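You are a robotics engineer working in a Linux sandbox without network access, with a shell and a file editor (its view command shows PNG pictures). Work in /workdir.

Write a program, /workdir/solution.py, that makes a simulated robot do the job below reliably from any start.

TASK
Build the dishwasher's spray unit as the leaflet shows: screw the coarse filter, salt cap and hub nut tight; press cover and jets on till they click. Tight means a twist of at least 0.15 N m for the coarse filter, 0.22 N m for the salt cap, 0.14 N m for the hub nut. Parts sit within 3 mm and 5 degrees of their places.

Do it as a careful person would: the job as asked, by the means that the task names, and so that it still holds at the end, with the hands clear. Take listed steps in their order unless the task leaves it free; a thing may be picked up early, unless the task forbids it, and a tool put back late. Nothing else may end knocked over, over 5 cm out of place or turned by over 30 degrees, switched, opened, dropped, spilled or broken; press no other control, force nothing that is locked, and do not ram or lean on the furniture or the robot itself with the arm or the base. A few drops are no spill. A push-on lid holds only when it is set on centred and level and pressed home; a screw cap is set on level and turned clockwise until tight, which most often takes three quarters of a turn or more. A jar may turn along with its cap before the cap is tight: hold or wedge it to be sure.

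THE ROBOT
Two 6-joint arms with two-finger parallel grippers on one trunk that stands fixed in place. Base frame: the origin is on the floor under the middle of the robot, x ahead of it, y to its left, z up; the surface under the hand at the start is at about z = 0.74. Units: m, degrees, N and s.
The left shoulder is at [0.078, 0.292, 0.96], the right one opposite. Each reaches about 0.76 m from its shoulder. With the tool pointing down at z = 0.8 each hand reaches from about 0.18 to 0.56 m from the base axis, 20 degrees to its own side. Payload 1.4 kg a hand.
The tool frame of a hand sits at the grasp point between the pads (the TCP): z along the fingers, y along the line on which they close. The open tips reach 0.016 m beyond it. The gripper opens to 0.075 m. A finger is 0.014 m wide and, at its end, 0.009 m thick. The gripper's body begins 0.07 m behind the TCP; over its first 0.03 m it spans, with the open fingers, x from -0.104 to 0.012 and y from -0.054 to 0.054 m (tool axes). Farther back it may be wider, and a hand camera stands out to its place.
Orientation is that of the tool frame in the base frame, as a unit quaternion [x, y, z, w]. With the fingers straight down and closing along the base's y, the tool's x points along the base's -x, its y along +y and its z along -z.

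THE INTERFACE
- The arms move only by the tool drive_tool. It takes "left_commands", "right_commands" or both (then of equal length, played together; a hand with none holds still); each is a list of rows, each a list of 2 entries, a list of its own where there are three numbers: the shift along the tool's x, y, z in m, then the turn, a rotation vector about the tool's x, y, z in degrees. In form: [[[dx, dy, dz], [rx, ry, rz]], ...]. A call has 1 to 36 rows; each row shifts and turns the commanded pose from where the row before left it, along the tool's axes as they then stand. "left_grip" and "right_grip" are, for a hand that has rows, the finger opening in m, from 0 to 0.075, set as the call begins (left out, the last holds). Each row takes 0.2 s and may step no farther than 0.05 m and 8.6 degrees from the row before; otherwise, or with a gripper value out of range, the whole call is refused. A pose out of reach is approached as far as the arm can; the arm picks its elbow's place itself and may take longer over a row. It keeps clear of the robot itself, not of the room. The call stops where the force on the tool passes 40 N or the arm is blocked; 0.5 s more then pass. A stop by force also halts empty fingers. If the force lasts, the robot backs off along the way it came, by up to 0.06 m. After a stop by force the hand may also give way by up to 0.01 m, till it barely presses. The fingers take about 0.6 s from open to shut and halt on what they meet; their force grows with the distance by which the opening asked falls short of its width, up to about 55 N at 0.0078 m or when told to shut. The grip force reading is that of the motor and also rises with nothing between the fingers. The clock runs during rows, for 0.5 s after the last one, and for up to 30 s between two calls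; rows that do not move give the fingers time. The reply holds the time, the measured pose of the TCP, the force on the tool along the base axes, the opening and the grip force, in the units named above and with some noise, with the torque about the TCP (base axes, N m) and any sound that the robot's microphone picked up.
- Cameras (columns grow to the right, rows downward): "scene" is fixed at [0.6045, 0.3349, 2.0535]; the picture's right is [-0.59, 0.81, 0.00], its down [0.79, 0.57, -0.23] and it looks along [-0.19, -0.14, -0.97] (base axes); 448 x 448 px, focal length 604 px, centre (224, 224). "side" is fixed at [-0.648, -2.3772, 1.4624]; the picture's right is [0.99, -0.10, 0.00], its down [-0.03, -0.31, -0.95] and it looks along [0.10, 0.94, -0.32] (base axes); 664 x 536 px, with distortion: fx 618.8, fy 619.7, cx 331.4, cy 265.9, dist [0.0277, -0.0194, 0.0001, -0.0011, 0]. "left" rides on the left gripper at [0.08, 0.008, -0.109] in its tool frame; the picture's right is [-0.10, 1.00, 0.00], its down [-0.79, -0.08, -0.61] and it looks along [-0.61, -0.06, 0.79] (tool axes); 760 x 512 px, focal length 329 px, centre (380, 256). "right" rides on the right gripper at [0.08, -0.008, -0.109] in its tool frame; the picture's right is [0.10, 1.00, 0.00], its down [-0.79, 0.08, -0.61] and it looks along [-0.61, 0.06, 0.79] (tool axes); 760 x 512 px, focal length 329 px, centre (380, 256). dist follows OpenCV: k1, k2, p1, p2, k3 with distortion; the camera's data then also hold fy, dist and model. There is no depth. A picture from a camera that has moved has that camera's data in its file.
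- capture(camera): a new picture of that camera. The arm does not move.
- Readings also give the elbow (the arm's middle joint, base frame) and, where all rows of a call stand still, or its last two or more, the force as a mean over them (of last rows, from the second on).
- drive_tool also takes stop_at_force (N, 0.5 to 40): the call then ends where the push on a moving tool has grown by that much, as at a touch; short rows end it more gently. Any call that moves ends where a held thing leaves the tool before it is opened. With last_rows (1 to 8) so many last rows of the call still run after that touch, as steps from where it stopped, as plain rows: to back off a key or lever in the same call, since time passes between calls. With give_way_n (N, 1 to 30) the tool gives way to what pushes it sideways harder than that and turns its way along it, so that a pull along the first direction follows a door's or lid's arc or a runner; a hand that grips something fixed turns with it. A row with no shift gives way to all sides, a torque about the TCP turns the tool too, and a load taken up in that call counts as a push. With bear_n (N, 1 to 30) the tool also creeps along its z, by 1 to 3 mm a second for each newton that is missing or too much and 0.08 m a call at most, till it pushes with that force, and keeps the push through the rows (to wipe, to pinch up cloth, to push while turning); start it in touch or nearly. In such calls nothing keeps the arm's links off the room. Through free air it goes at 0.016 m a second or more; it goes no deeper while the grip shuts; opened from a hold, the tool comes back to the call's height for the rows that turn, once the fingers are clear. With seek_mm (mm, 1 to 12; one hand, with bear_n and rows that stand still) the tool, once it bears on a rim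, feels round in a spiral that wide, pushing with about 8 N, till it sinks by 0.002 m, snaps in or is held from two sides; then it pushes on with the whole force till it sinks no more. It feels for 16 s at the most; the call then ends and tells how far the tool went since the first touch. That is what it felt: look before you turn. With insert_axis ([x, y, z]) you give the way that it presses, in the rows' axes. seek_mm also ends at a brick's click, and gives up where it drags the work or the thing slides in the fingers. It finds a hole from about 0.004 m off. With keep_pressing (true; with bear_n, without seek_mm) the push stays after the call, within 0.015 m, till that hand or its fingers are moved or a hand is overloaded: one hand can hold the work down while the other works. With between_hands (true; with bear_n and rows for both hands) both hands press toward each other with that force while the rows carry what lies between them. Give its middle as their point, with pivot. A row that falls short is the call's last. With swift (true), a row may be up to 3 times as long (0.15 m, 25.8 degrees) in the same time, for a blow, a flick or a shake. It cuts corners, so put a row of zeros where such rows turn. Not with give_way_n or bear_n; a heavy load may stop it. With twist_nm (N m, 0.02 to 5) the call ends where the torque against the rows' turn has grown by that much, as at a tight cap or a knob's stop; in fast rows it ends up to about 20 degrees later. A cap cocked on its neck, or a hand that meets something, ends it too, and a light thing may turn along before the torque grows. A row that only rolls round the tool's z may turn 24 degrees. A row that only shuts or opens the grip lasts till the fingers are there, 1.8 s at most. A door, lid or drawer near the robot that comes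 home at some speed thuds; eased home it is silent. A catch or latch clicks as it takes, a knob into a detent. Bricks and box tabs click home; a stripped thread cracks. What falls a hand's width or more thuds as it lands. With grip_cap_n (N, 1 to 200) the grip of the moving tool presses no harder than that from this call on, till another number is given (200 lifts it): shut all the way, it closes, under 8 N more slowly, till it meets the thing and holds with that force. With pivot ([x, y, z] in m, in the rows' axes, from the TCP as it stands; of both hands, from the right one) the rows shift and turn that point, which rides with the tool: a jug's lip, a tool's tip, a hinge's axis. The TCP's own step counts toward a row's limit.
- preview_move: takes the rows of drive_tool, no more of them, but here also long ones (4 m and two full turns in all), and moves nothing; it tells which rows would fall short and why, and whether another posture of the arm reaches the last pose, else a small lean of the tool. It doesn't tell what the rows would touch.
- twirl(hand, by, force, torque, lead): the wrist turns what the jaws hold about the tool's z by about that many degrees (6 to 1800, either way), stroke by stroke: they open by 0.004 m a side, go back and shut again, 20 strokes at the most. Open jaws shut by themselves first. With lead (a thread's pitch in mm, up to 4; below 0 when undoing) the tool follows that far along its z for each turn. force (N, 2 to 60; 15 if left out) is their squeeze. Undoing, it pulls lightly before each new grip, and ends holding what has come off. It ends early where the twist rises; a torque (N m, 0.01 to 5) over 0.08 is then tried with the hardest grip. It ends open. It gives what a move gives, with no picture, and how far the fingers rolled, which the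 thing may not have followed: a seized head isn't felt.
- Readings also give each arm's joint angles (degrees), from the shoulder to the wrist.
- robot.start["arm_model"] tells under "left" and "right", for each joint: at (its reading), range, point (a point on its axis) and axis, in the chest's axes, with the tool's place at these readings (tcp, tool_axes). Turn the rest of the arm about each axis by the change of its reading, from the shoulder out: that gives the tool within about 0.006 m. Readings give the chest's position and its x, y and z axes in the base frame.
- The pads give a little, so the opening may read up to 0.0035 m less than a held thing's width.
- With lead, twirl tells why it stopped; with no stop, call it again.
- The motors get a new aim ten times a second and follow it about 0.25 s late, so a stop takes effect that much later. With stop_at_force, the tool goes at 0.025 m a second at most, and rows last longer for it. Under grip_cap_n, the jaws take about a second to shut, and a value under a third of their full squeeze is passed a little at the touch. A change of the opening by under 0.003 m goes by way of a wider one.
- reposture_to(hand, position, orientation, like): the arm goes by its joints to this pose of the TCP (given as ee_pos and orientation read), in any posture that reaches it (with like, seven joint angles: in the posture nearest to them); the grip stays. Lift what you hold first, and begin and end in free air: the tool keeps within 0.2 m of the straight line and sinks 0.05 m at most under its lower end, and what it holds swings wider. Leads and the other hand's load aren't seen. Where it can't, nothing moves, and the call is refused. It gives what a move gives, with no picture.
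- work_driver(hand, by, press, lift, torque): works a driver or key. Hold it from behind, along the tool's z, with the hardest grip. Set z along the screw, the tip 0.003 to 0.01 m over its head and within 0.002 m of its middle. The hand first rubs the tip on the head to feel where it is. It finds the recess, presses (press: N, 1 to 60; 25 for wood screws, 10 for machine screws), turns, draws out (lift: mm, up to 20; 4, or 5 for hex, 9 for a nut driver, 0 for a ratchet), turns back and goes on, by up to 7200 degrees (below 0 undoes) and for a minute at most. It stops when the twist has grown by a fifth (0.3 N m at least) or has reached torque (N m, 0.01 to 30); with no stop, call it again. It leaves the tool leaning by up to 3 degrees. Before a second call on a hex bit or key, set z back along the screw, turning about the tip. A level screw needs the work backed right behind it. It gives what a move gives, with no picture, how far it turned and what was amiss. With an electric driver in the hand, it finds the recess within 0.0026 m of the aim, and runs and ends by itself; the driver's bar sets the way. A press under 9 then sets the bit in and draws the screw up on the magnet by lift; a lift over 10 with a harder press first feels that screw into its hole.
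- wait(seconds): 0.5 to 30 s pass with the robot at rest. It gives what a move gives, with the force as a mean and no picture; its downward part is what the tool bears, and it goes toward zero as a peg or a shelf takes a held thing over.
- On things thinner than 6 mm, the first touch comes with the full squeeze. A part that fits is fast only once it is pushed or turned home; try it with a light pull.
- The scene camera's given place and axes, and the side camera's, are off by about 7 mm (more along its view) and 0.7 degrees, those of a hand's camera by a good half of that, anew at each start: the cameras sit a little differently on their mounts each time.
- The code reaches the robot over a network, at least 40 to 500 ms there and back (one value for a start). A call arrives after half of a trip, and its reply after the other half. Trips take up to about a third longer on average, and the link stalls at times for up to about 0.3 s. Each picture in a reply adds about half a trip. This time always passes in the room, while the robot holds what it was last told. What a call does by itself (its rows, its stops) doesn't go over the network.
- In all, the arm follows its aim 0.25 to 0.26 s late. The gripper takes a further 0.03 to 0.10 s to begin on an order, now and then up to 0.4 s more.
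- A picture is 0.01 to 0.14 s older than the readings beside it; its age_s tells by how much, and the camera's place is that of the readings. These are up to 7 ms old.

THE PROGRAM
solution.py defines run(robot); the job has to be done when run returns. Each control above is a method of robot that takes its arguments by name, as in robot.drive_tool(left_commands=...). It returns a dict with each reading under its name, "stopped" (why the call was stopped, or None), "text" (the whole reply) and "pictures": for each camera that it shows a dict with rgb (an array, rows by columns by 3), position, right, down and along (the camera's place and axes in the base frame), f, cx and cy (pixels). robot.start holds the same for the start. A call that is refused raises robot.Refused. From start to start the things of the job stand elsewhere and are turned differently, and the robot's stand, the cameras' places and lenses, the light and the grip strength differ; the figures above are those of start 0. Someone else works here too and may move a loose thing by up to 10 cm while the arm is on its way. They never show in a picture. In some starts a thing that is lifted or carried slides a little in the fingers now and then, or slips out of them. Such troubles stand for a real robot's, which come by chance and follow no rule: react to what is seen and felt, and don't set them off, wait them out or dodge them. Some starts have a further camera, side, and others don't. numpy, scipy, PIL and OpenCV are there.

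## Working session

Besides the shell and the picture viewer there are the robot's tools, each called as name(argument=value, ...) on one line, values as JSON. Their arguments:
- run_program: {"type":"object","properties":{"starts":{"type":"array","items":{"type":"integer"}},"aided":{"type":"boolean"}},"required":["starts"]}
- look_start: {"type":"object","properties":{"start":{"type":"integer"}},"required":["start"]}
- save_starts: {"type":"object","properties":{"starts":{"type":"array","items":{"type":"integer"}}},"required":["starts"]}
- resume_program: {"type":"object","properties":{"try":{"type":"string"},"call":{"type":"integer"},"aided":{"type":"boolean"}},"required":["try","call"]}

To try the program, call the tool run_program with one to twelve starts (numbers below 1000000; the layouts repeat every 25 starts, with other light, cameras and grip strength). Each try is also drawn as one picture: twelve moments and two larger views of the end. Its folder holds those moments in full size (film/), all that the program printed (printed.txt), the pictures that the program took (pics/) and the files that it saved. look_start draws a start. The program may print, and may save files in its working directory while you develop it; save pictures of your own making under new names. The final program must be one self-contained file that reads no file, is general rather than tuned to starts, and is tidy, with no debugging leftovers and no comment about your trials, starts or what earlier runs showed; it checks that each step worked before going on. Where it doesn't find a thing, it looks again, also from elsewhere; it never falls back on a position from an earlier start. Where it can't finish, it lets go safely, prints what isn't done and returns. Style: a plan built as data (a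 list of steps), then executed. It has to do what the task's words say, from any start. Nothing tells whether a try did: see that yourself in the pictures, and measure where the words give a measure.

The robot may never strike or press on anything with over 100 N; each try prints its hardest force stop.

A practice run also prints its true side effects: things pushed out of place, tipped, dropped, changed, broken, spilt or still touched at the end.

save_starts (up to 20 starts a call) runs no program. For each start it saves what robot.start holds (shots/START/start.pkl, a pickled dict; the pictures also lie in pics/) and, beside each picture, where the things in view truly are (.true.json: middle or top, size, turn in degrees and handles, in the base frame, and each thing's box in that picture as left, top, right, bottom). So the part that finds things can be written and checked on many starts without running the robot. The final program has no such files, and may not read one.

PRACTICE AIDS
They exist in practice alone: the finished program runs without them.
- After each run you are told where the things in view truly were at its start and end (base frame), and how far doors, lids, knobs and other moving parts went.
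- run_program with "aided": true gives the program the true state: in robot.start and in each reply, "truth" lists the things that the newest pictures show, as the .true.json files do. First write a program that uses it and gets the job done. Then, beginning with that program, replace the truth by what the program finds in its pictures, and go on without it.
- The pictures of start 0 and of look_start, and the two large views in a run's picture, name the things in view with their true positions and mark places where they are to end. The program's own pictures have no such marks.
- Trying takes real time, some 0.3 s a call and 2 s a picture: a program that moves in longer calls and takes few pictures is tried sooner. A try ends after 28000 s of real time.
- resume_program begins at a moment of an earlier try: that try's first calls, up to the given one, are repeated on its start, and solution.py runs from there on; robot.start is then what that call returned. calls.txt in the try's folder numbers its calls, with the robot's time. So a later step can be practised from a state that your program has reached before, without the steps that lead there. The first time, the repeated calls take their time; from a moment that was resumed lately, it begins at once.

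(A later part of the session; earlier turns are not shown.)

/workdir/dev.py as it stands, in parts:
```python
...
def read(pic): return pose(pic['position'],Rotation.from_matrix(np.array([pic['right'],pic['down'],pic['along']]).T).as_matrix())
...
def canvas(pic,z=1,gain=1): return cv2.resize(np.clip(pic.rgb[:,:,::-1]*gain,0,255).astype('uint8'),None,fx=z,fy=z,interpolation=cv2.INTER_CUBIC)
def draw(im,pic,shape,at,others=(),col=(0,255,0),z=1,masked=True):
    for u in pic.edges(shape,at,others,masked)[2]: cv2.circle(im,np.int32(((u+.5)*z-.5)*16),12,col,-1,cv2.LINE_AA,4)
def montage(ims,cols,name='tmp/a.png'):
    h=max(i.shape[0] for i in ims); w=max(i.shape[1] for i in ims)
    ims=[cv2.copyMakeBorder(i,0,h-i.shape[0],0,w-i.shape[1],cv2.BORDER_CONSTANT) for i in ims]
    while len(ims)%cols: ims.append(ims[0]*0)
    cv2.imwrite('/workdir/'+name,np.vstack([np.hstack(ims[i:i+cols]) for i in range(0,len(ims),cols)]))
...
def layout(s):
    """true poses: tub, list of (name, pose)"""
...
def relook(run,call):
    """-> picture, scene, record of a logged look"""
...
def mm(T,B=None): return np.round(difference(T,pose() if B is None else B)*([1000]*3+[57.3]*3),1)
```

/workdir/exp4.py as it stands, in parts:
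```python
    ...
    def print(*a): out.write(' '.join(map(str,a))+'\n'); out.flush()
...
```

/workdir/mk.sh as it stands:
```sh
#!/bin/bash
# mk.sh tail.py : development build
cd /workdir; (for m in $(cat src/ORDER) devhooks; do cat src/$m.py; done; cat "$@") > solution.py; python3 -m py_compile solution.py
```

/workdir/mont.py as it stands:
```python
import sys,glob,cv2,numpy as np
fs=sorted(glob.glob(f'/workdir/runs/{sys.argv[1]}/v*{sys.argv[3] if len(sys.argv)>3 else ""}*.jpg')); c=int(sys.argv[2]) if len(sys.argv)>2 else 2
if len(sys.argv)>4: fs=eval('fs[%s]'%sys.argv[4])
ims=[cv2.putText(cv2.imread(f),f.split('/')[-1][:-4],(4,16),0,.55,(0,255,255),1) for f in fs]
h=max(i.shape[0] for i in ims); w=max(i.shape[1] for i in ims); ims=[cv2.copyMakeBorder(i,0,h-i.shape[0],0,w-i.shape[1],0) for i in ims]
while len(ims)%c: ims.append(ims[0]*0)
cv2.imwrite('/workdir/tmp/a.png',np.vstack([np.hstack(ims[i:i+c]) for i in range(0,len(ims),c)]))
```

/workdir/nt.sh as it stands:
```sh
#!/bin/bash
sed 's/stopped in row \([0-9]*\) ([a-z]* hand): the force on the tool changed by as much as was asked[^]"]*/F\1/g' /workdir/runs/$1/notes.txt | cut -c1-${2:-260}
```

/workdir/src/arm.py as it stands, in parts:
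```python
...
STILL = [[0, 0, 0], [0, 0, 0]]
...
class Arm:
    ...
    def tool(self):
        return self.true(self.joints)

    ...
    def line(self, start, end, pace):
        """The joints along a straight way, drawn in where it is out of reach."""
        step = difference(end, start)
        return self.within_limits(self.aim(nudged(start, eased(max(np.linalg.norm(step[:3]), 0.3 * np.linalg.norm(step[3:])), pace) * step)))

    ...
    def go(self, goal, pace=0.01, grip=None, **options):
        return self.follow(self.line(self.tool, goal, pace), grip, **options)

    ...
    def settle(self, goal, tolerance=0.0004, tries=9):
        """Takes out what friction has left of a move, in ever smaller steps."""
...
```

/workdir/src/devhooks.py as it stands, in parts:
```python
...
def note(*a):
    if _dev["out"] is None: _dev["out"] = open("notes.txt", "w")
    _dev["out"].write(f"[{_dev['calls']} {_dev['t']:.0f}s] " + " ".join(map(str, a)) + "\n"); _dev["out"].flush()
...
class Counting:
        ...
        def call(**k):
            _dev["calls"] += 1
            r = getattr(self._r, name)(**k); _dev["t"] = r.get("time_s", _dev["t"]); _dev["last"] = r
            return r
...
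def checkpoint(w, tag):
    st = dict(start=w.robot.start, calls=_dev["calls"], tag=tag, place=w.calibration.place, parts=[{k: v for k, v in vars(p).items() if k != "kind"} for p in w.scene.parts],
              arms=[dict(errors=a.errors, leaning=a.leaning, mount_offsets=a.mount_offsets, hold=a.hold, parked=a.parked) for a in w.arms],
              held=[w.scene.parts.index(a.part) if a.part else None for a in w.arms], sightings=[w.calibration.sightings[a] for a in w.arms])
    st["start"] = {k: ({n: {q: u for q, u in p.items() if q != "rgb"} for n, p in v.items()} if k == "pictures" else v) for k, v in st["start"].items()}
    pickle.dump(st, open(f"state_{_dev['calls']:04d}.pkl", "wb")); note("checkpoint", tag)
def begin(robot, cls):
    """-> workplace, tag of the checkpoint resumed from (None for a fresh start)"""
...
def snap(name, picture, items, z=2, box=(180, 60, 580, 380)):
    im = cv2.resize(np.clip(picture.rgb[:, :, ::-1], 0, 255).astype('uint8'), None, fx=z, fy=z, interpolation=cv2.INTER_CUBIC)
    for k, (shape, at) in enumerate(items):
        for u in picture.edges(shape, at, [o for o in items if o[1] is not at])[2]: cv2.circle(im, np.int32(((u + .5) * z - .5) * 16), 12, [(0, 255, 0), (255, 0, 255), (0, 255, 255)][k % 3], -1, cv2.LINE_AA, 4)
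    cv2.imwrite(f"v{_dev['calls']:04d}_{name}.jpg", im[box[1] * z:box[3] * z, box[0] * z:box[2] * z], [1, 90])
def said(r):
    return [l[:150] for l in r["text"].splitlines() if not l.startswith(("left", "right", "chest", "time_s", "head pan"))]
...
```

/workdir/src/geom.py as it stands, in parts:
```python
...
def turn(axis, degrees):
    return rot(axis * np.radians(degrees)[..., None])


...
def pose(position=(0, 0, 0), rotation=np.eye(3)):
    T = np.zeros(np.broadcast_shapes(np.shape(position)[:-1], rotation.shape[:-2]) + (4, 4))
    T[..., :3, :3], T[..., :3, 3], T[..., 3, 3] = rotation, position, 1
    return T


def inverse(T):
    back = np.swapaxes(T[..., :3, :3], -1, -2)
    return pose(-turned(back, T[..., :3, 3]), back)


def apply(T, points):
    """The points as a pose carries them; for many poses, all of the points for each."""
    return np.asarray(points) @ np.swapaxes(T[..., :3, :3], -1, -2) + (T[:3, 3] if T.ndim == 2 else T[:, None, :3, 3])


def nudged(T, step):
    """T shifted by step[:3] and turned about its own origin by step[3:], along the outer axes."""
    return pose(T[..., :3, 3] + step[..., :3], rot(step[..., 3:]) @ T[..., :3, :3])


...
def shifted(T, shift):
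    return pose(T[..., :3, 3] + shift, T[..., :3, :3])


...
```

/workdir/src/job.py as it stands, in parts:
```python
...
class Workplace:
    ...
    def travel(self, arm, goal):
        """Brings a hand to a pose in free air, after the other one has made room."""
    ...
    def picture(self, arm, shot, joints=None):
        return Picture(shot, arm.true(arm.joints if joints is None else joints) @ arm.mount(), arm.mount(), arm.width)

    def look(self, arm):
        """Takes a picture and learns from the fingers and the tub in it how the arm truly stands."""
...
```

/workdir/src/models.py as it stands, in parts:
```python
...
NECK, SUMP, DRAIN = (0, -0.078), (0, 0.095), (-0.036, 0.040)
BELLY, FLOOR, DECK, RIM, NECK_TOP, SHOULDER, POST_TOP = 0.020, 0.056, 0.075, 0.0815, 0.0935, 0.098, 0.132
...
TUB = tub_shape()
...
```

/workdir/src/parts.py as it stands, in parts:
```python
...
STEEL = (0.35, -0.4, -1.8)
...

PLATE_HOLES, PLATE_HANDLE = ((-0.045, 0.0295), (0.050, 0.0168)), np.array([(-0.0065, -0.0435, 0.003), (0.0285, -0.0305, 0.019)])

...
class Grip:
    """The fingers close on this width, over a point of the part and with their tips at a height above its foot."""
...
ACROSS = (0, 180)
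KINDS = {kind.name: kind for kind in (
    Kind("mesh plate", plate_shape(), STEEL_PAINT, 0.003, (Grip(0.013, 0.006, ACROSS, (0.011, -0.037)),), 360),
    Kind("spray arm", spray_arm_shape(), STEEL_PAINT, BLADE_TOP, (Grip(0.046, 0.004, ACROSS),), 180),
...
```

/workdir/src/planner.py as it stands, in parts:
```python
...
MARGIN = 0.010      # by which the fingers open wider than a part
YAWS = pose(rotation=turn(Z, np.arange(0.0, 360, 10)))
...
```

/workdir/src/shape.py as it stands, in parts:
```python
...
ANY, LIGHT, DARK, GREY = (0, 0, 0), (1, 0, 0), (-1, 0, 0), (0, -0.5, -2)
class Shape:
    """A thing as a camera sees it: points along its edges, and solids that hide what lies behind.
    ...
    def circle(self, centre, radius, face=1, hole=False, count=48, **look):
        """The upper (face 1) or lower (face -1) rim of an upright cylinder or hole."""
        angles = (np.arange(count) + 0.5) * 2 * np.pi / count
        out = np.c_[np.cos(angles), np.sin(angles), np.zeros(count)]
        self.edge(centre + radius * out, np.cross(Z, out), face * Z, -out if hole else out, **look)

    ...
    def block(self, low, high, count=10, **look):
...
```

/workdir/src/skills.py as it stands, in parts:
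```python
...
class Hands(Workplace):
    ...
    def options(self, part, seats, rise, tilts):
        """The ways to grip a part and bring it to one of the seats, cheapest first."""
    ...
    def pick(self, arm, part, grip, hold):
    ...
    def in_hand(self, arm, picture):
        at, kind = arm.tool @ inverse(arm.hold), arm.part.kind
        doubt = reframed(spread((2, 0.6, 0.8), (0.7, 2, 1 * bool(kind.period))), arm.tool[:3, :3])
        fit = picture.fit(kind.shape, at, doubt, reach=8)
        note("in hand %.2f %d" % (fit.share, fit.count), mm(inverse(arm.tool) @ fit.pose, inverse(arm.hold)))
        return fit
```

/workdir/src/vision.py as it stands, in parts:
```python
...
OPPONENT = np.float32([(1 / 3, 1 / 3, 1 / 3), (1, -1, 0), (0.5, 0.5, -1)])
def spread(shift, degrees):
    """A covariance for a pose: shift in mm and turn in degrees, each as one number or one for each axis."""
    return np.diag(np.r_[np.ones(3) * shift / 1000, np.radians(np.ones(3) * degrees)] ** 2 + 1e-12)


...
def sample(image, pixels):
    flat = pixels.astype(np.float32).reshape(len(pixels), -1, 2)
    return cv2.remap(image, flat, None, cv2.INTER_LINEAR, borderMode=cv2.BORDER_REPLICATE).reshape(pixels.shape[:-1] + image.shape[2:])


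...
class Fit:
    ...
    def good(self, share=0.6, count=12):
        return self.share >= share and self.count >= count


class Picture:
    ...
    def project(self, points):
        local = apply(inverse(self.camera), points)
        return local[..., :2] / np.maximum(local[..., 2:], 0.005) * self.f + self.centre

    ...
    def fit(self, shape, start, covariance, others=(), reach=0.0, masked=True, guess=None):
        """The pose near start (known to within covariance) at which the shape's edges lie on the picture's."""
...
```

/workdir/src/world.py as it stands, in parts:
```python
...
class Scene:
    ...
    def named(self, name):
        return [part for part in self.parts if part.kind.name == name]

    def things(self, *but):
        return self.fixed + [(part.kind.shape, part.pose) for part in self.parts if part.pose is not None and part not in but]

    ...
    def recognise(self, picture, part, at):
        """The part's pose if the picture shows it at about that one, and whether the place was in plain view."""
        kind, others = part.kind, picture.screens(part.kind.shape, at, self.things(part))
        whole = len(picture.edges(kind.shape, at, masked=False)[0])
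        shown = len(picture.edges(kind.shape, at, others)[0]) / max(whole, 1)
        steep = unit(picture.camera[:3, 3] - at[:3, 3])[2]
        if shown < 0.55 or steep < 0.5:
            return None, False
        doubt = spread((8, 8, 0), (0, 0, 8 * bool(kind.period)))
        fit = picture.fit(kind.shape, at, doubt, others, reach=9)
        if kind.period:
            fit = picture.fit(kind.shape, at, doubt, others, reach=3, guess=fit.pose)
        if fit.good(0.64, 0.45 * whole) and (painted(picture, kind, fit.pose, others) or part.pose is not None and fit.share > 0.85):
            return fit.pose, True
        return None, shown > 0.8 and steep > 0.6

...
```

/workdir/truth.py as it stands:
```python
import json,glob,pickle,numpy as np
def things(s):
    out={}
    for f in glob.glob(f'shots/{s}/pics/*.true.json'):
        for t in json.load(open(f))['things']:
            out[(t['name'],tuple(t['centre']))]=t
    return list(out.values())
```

View /workdir/tmp/a.png

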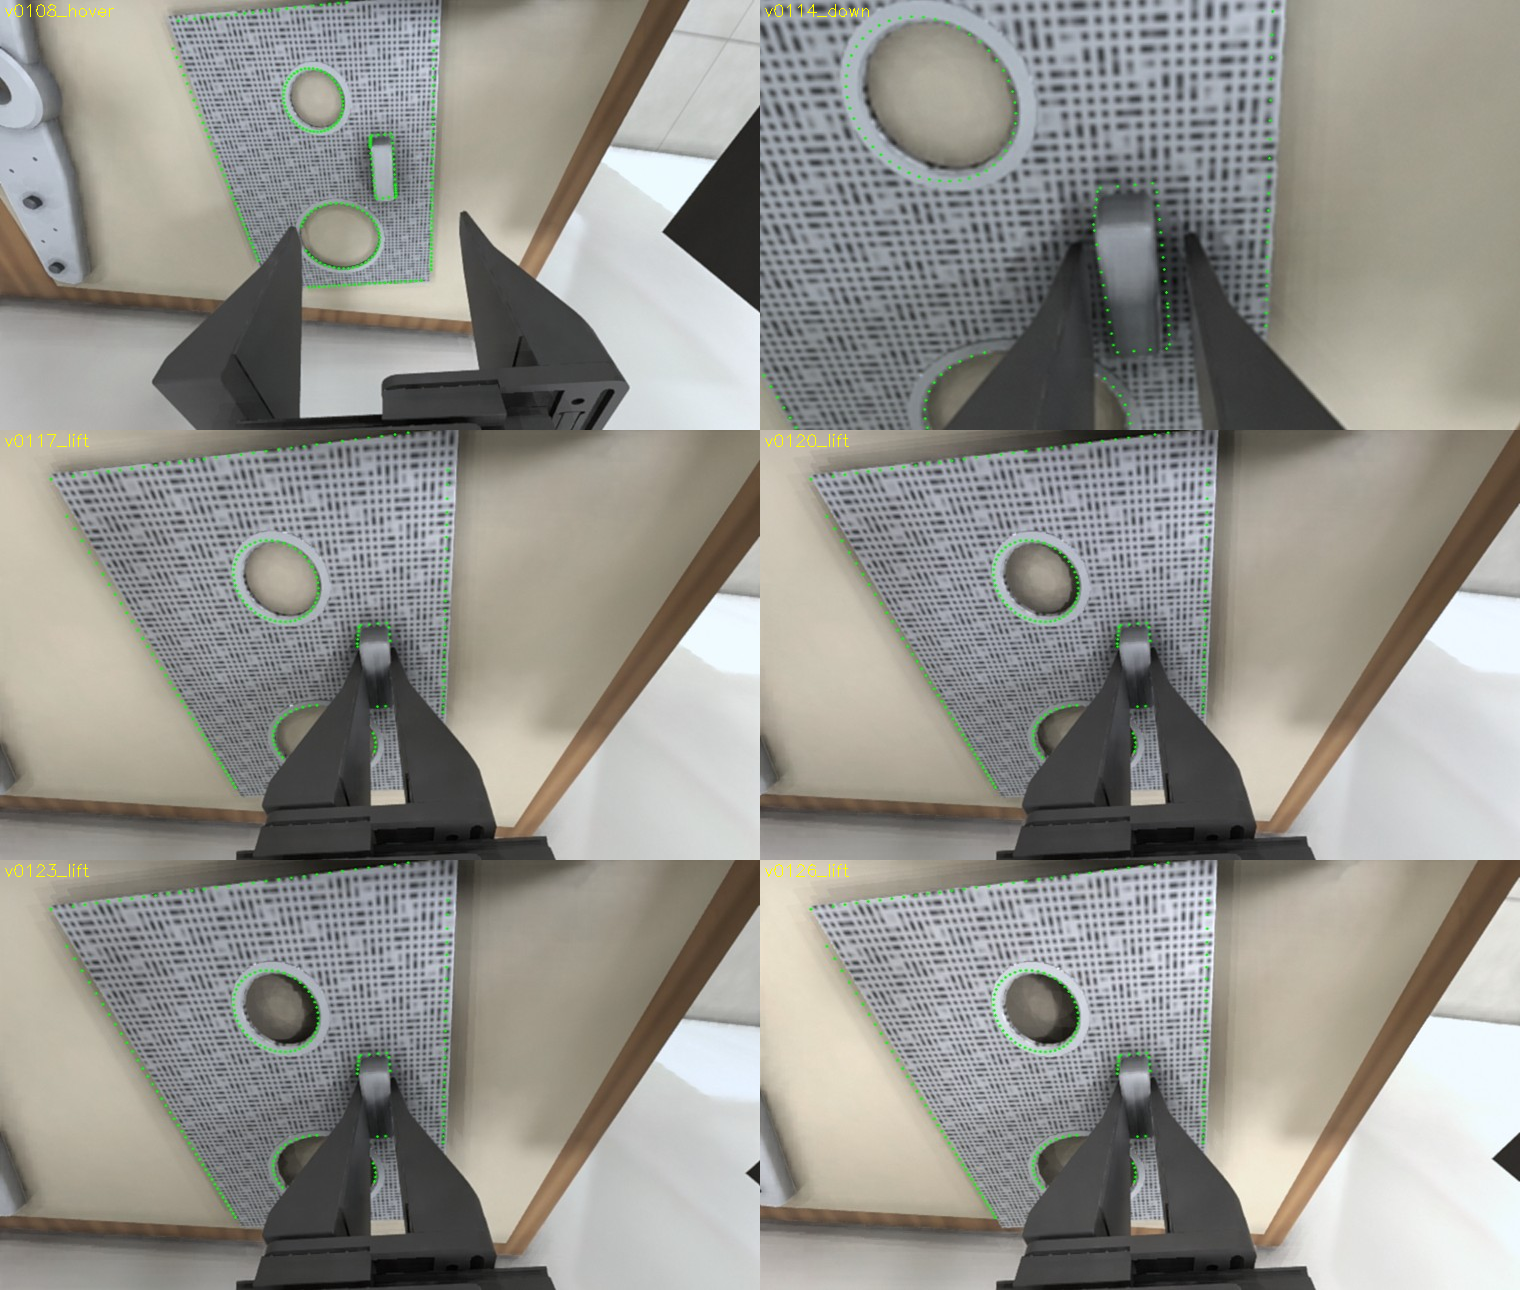

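```bash
cd /workdir && cat > an13.py <<'EOF'
from dev import *
pic,S,d=relook('020_start2',108); p=S.parts[0]; sh=p.kind.shape
tub,parts=layout(2); true=inverse(d['tub'])@dict(parts)['mesh plate']; print(mm(p.pose),mm(true))
ims=[]
for doubt in(spread((8,8,0),(0,0,8)),spread((8,8,1.5),(.3,.3,8)),spread((8,8,5),(2,2,8))):
    f=pic.fit(sh,p.pose,doubt,S.things(p),reach=9); f=pic.fit(sh,p.pose,doubt,S.things(p),reach=4,guess=f.pose); print(f.share,f.count,mm(f.pose,true))
im=canvas(pic,4); draw(im,pic,sh,f.pose,z=4); cv2.imwrite('tmp/a.png',im[:1200,640:1840])
EOF
python3 an13.py
```

```text
[ 41.2 269.1   0.    0.    0.  -77.5] [ 37.7 265.8   0.    0.    0.  -80. ]
0.657258064516129 163 [-0.3  1.6  0.   0.   0.   0.5]
0.6626016260162602 163 [-0.5  1.3  1.2  0.2  0.1  0.5]
0.7459677419354839 185 [-0.   1.5  1.9 -0.4  1.7  0.5]
```

View /workdir/tmp/a.png

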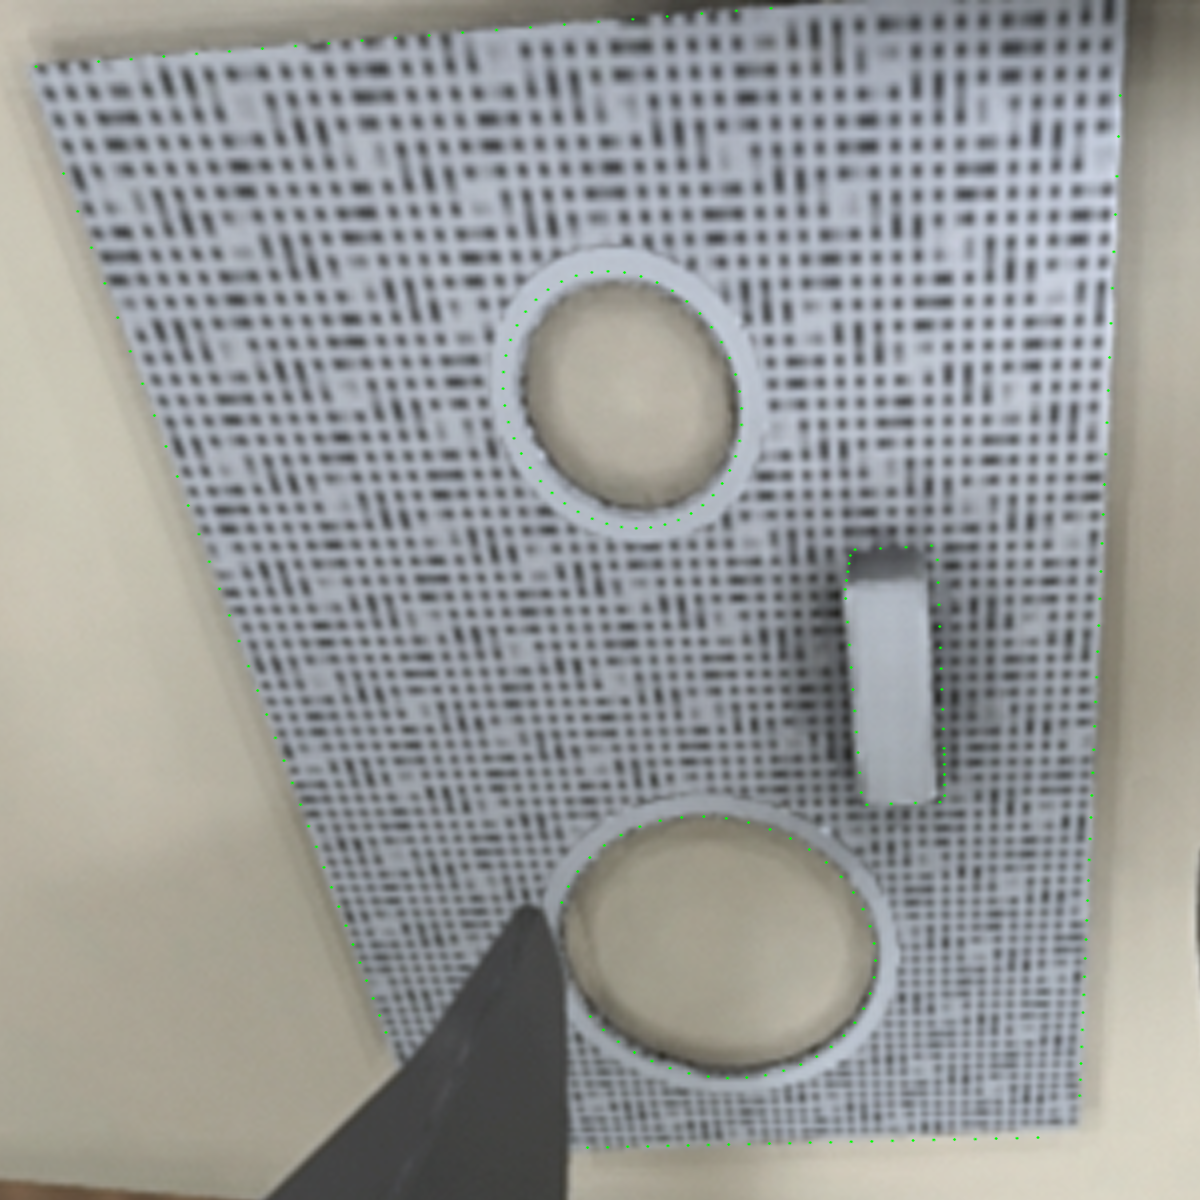

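```bash
cd /workdir && cat > an13.py <<'EOF'
from dev import *
pic,S,d=relook('020_start2',108); p=S.parts[0]
pic.colour=cv2.morphologyEx(pic.rgb,cv2.MORPH_CLOSE,cv2.getStructuringElement(cv2.MORPH_ELLIPSE,(7,7)))@OPPONENT.T
sh=Shape(); sh.block((-0.093, -0.068, 0), (0.093, 0.068, 0.003), count=40, cue=STEEL); sh.boxes.clear(); sh.boxes.append(np.array([(-0.093, -0.068, 0), (0.093, 0.068, 0.002)]))
doubt=spread((8,8,5),(2,2,8))
f=pic.fit(sh,p.pose,doubt,S.things(p),reach=9); f=pic.fit(sh,p.pose,doubt,S.things(p),reach=4,guess=f.pose); print(f.share,f.count,mm(f.pose))
ims=[]
for h in(0.003,0.019):
    c=.0002; xs,ys=np.arange(-.1,.1,c),np.arange(-.075,.075,c); P=np.stack([*np.meshgrid(xs,ys),np.full((len(ys),len(xs)),h)],-1)
    im=np.ascontiguousarray(np.clip(sample(pic.rgb,pic.project(apply(f.pose,P))),0,255).astype('uint8')[...,::-1])
    for x in range(-100,100,10): cv2.line(im,((x+100)*5,0),((x+100)*5,750),(0,0,255) if x%50==0 else (0,200,0),1)
    for y in range(-70,75,10): cv2.line(im,(0,(y+75)*5),(1000,(y+75)*5),(0,0,255) if y%50==0 else (0,200,0),1)
    ims.append(im if h<.01 else im[100:300])
cv2.imwrite('tmp/a.png',np.vstack(ims))
EOF
python3 an13.py
```

```text
0.7166666666666667 86 [ 37.7 267.2   3.   -2.2  -0.  -79.4]
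```

View /workdir/tmp/a.png

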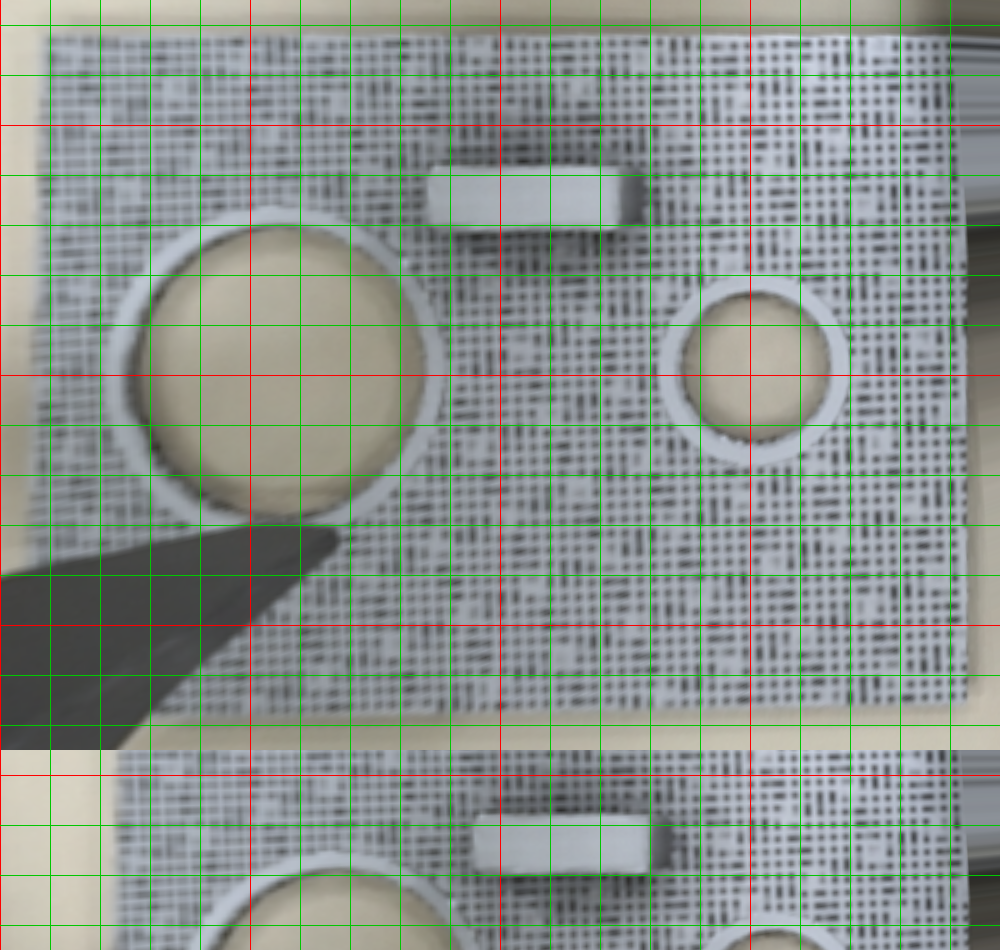

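```bash
cd /workdir && cat > an13.py <<'EOF'
from dev import *
pic,S,d=relook('020_start2',108); p=S.parts[0]
tub,parts=layout(2); true=inverse(d['tub'])@dict(parts)['mesh plate']
at=nudged(true,np.array([-.0003,.0016,0,0,0,.0087]))
closed=cv2.morphologyEx(pic.rgb,cv2.MORPH_CLOSE,cv2.getStructuringElement(cv2.MORPH_ELLIPSE,(7,7)))
ims=[]
for src in(pic.rgb,closed):
    h=.003;c=.00025; xs,ys=np.arange(-.1,.1,c),np.arange(-.075,.075,c); P=np.stack([*np.meshgrid(xs,ys),np.full((len(ys),len(xs)),h)],-1)
    f=sample(src,pic.project(apply(at,P))); ims.append(np.ascontiguousarray(np.clip(f,0,255).astype('uint8')[...,::-1]))
    g=(f@OPPONENT.T)@np.array(GREY); ims.append(cv2.cvtColor(np.clip(g*2+150,0,255).astype('uint8'),cv2.COLOR_GRAY2BGR))
for im in ims:
    cv2.rectangle(im,(28,28),(772,572),(0,200,0),1)
    cv2.circle(im,(400-180,300),118,(0,200,0)); cv2.circle(im,(600,300),60,(0,200,0))
montage(ims,2)
EOF
python3 an13.py
```

```text
(no output)
```

View /workdir/tmp/a.png

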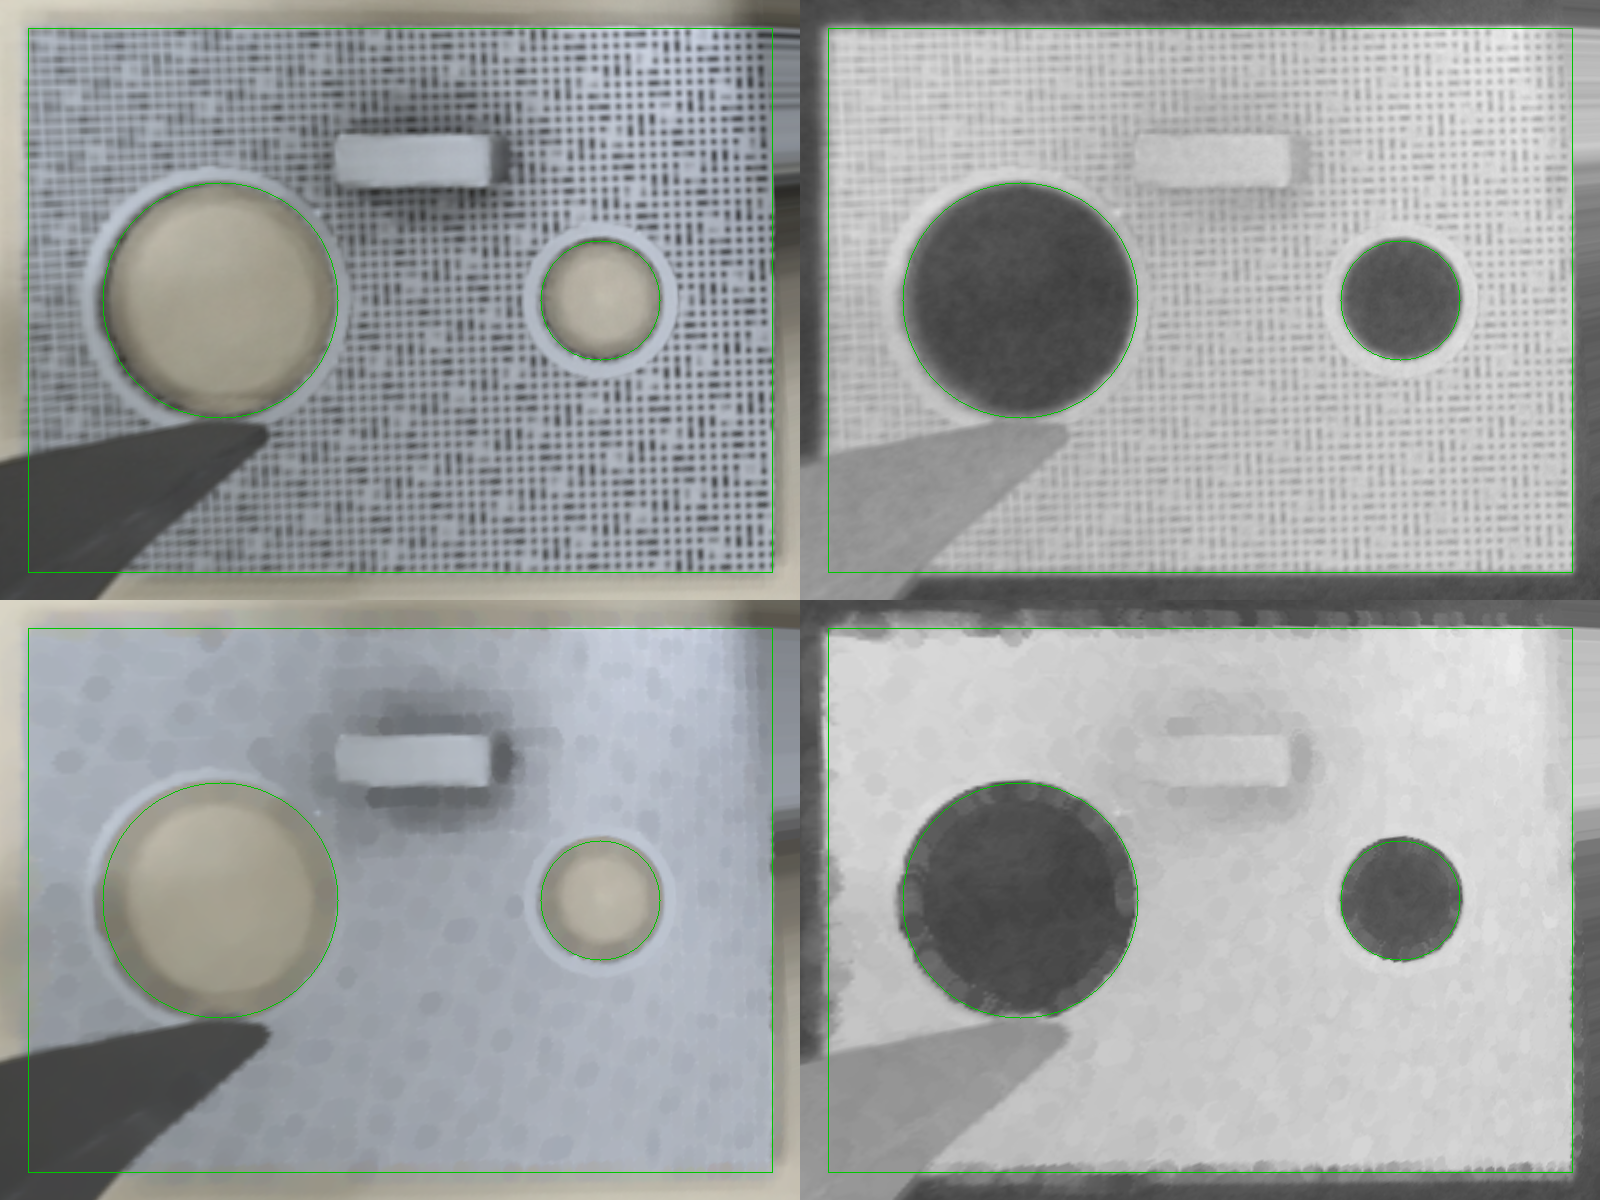

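```bash
cd /workdir && python3 - <<'EOF'
s=open('src/parts.py').read()
s=s.replace("((-0.045, 0.0295), (0.050, 0.0168)), np.array([(-0.0065, -0.0435, 0.003), (0.0285, -0.0305, 0.019)])","((-0.045, 0.0295), (0.050, 0.0152)), np.array([(-0.006, -0.043, 0.003), (0.030, -0.031, 0.019)])")
s=s.replace("(0.093, 0.068, 0.003), count=40, cue=STEEL)","(0.093, 0.068, 0.003), count=40, cue=GREY)")
s=s.replace("Grip(0.013, 0.006, ACROSS, (0.011, -0.037))","Grip(0.012, 0.005, ACROSS, (0.010, -0.037))")
open('src/parts.py','w').write(s)
s=open('src/world.py').read()
s=s.replace("doubt = spread((8, 8, 0), (0, 0, 8 * bool(kind.period)))","doubt = spread((8, 8, 1.5 * (kind.radius > 0.05)), (0, 0, 8 * bool(kind.period)))")
open('src/world.py','w').write(s)
EOF
cat > an13.py <<'EOF'
from dev import *
pic,S,d=relook('020_start2',108); p=S.parts[0]; sh=p.kind.shape
tub,parts=layout(2); true=inverse(d['tub'])@dict(parts)['mesh plate']
for doubt in(spread((8,8,0),(0,0,8)),spread((8,8,1.5),(.3,.3,8)),spread((8,8,5),(2,2,8))):
    f=pic.fit(sh,p.pose,doubt,S.things(p),reach=9); f=pic.fit(sh,p.pose,doubt,S.things(p),reach=4,guess=f.pose); print(f.share,f.count,mm(f.pose,true))
print(mm(S.recognise(pic,p,p.pose)[0],true))
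EOF
python3 an13.py
cat > exp6.py <<'EOF'
STEPS=[('drain valve',DRAIN,FLOOR,None),('pump cover',DRAIN,0.063,None),('mesh plate',(0,0.05),RIM,(-90,)),('fine filter',SUMP,0.078,None),('coarse filter',SUMP,0.09,range(0,360,10)),
       ('salt seal',NECK,NECK_TOP,None),('salt cap',NECK,NECK_TOP,None),('bearing washer',(0,0),POST_TOP,None)]
def run(robot):
    w,tag=begin(robot,Hands)
    for name,xy,rim,yaws in STEPS[:5]:
        part=w.scene.named(name)[0]
        if not part.loose: continue
        seats=pose((*xy,rim-0.008))@(YAWS if yaws is None else pose(rotation=turn(Z,np.array(yaws,float))))
        cost,arm,grip,hold,place,seat=w.options(part,seats,0.06,(0,))[0]
        note('=====',name,cost,arm.hand,mm(seat)); part.pose=place
        if cost>500: return
        w.pick(arm,part,grip,hold)
        pic=w.picture(arm,w.look(arm)); fit=w.in_hand(arm,pic); arm.hold=inverse(fit.pose)@arm.tool
        at=lambda z:pose((*xy,z),seat[:3,:3])@arm.hold
        foot=lambda:mm(arm.tool@inverse(arm.hold),pose((*xy,0),seat[:3,:3]))
        w.travel(arm,at((POST_TOP if name=='mesh plate' else rim)+0.008))
        pic=w.picture(arm,w.look(arm)); fit=w.in_hand(arm,pic); snap('hover',pic,[(part.kind.shape,fit.pose),(TUB,pose())],1,(0,0,760,430))
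        if fit.good(): arm.hold=inverse(fit.pose)@arm.tool
        if name=='mesh plate':
            arm.settle(at(POST_TOP+0.004),0.001); arm.go(at(SHOULDER+0.003),0.005,stop_at_force=8); note(said(arm.reply),foot()); arm.settle(at(SHOULDER+0.002))
        else: note(arm.settle(at(rim+0.002)),foot())
        checkpoint(w,name+' over')
        for F in (8,10,12):
            arm.go(shifted(arm.tool,-0.07*Z),0.004,stop_at_force=F); note(F,said(arm.reply),foot(),arm.width,arm.reply[arm.hand+'_wrist_force'])
        if name=='coarse filter': checkpoint(w,'coarse in'); return
        arm.call([STILL],grip.width+MARGIN); note(said(arm.reply),foot())
        there=arm.tool@inverse(arm.hold); arm.part=None
        arm.go(shifted(arm.tool,0.05*Z),0.01)
        pic=w.picture(arm,w.look(arm)); fit=pic.fit(part.kind.shape,there,spread(2,1),[(TUB,pose())],reach=5); snap('done',pic,[(part.kind.shape,fit.pose),(TUB,pose())],1,(0,0,760,430)); note(fit.share,mm(fit.pose))
        part.pose=fit.pose; checkpoint(w,name)
EOF
./mk.sh exp6.py
```

```text
0.7254098360655737 177 [-0.3  1.5  0.   0.   0.   0.5]
0.921161825726141 222 [-0.6  1.1  1.2  0.4 -0.3  0.5]
0.9253112033195021 223 [-0.7  1.1  1.   0.6 -0.6  0.5]
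[-0.6  1.2  1.4  0.   0.   0.4]
```

resume_program(try="018_start2", call=104)

```text
start 2: the program ran to its end; ended at 313 s after 62 calls; force stops 0; side effects: none; picture: runs/021_start2/film.png
truly, at the start (base frame, m): drain valve middle [0.325, -0.035, 0.751], turned 83.0 degrees; mesh plate middle [0.348, 0.451, 0.749], turned -80.0 degrees; fine filter middle [0.469, 0.171, 0.773], turned -165.0 degrees; salt seal middle [0.415, -0.057, 0.756], turned -106.0 degrees; bearing washer middle [0.394, -0.128, 0.757], turned -106.0 degrees; spray arm middle [0.525, 0.412, 0.749], turned 79.0 degrees; pump cover middle [0.319, 0.061, 0.748], turned 5.0 degrees; coarse filter middle [0.532, -0.132, 0.768], turned 3.0 degrees; salt cap middle [0.533, -0.016, 0.75], turned 79.0 degrees; hub nut middle [0.315, -0.161, 0.749], turned 168.0 degrees; orange jet middle [0.521, 0.075, 0.748], turned -19.0 degrees; white jet middle [0.417, -0.182, 0.746], turned -5.0 degrees; white jet middle [0.242, -0.15, 0.746], turned 67.0 degrees; crumb catcher middle [0.26, -0.225, 0.765], turned -90.0 degrees; trap body middle [0.368, -0.275, 0.779], turned 80.0 degrees; washer rest middle [0.406, -0.087, 0.747], turned -106.0 degrees
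truly, at the end (base frame, m): mesh plate middle [0.31, 0.235, 0.824], turned -90.0 degrees; fine filter middle [0.31, 0.28, 0.793], turned -146.0 degrees; salt seal middle [0.415, -0.057, 0.756], turned -106.0 degrees; bearing washer middle [0.394, -0.128, 0.757], turned -106.0 degrees; spray arm middle [0.525, 0.412, 0.749], turned 79.0 degrees; coarse filter middle [0.532, -0.132, 0.768], turned 3.0 degrees; salt cap middle [0.533, -0.016, 0.75], turned 79.0 degrees; hub nut middle [0.315, -0.161, 0.749], turned 168.0 degrees; orange jet middle [0.521, 0.075, 0.748], turned -19.0 degrees; white jet middle [0.417, -0.182, 0.746], turned -5.0 degrees; white jet middle [0.242, -0.15, 0.746], turned 67.0 degrees; trap bottom middle [0.26, -0.315, 0.768], turned -78.0 degrees; trap body middle [0.368, -0.275, 0.779], turned 80.0 degrees; crumb catcher middle [0.26, -0.225, 0.765], turned -90.0 degrees; cone washer middle [0.485, -0.375, 0.752], turned -90.0 degrees; large seal middle [0.485, -0.29, 0.758], turned -90.0 degrees
```

```bash
cd /workdir && ./nt.sh 021_start2 | grep -v -e near -e down -e settled; python3 mont.py 021_start2 2
```

```text
[105 216s] ===== mesh plate 3.2570970113385367 left [  0.   50.   73.5   0.    0.  -90. ]
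[108 221s] look left tub 0.00 0 [0. 0. 0. 0. 0. 0.]
[108 221s] pick mesh plate refit [-4.  -2.   1.1  0.   0.  -2. ]
[114 229s] shut 0.011 30.9 [ 0.9  0.5  0.7  0.2 -0.1 -0.1]
[115 231s] lifted 0.011 None
[117 232s] look left tub 0.00 0 [0. 0. 0. 0. 0. 0.]
[117 232s] in hand 0.84 148 [-0.2  1.8  0.1 -0.  -0.3  0.1]
[121 240s] look left tub 0.00 0 [0. 0. 0. 0. 0. 0.]
[121 240s] in hand 0.78 137 [ 0.   0.2  0.2  0.3  0.  -0.1]
[124 245s] [] [  0.9  -0.5 102.    0.1  -0.1  -0.1]
[128 249s] checkpoint mesh plate over
[129 252s] 8 ["F13"] [ 0.4 -0.8 75.3 -0.1 -0.1  0.1] 0.0111 [-0.6, -0.5, -0.3]
[130 254s] 10 ["F7"] [ 0.4 -0.8 75.3 -0.1 -0.1  0.1] 0.0111 [0.1, 0.2, 0.1]
[131 256s] 12 ["F8"] [ 0.5 -0.9 75.3 -0.  -0.1  0. ] 0.0111 [-0.2, 1.2, 0.1]
[132 258s] [] [ 0.7 -0.8 75.3 -0.1 -0.1  0.1]
[135 261s] look left tub 0.61 112 [ 0.6  0.7 -0.5  0.3 -0.4  0.3]
[135 261s] 0.7631578947368421 [  0.5  49.2  76.9  -0.4   0.8 -89.7]
[135 261s] checkpoint mesh plate
[135 261s] ===== fine filter 2.258077383678278 left [ 0. 95. 70.  0.  0.  0.]
[139 270s] look left tub 1.00 15 [-0.5 -0.1  0.1 -0.  -0.2 -0.1]
[139 270s] pick fine filter refit [-0.8 -2.1 -0.   0.  -0.   0. ]
[143 277s] shut 0.054 29.6 [-0.1 -0.3 -0.3  0.1 -0.2 -0.1]
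[144 279s] lifted 0.054 None
[147 281s] look left tub 1.00 11 [-0.6 -0.5  0.6 -0.  -0.1 -0.1]
[147 281s] in hand 0.70 61 [ 1.1  0.3 -0.9 -0.4  1.3  0. ]
[150 288s] look left tub 0.91 196 [ 0.4  0.3 -0.3  0.2 -0.1  0.1]
[150 288s] in hand 0.79 69 [ 0.8  0.4 -1.2 -0.4  0.2  0. ]
[159 298s] 0.00018935669365841012 [-0.  -0.2 80.4 -0.1 -0.1 -0. ]
[159 298s] checkpoint fine filter over
[160 302s] 8 ["F21"] [-1.8  0.2 30.6  0.1  0.3 -0.1] 0.054 [-0.4, 0.1, 0.3]
[161 305s] 10 ["F9"] [-2.1  0.6 30.6  0.   0.4 -0. ] 0.054 [-0.2, 0.4, -0.8]
[162 308s] 12 ["F10"] [-2.3  0.4 30.5  0.   0.5 -0.2] 0.054 [0.9, -0.2, 0.2]
[163 309s] [] [-2.2  0.2 30.5 -0.1  0.5 -0. ]
[166 312s] look left tub 0.92 206 [-0.2 -0.7  0.4  0.1  0.   0. ]
[166 312s] 0.71875 [-1.1 94.8 22.5  0.2  1.1 -0. ]
[166 312s] checkpoint fine filter
[166 312s] ===== coarse filter 1000.1908653127425 left [ 0. 95. 82.  0.  0.  0.]
```

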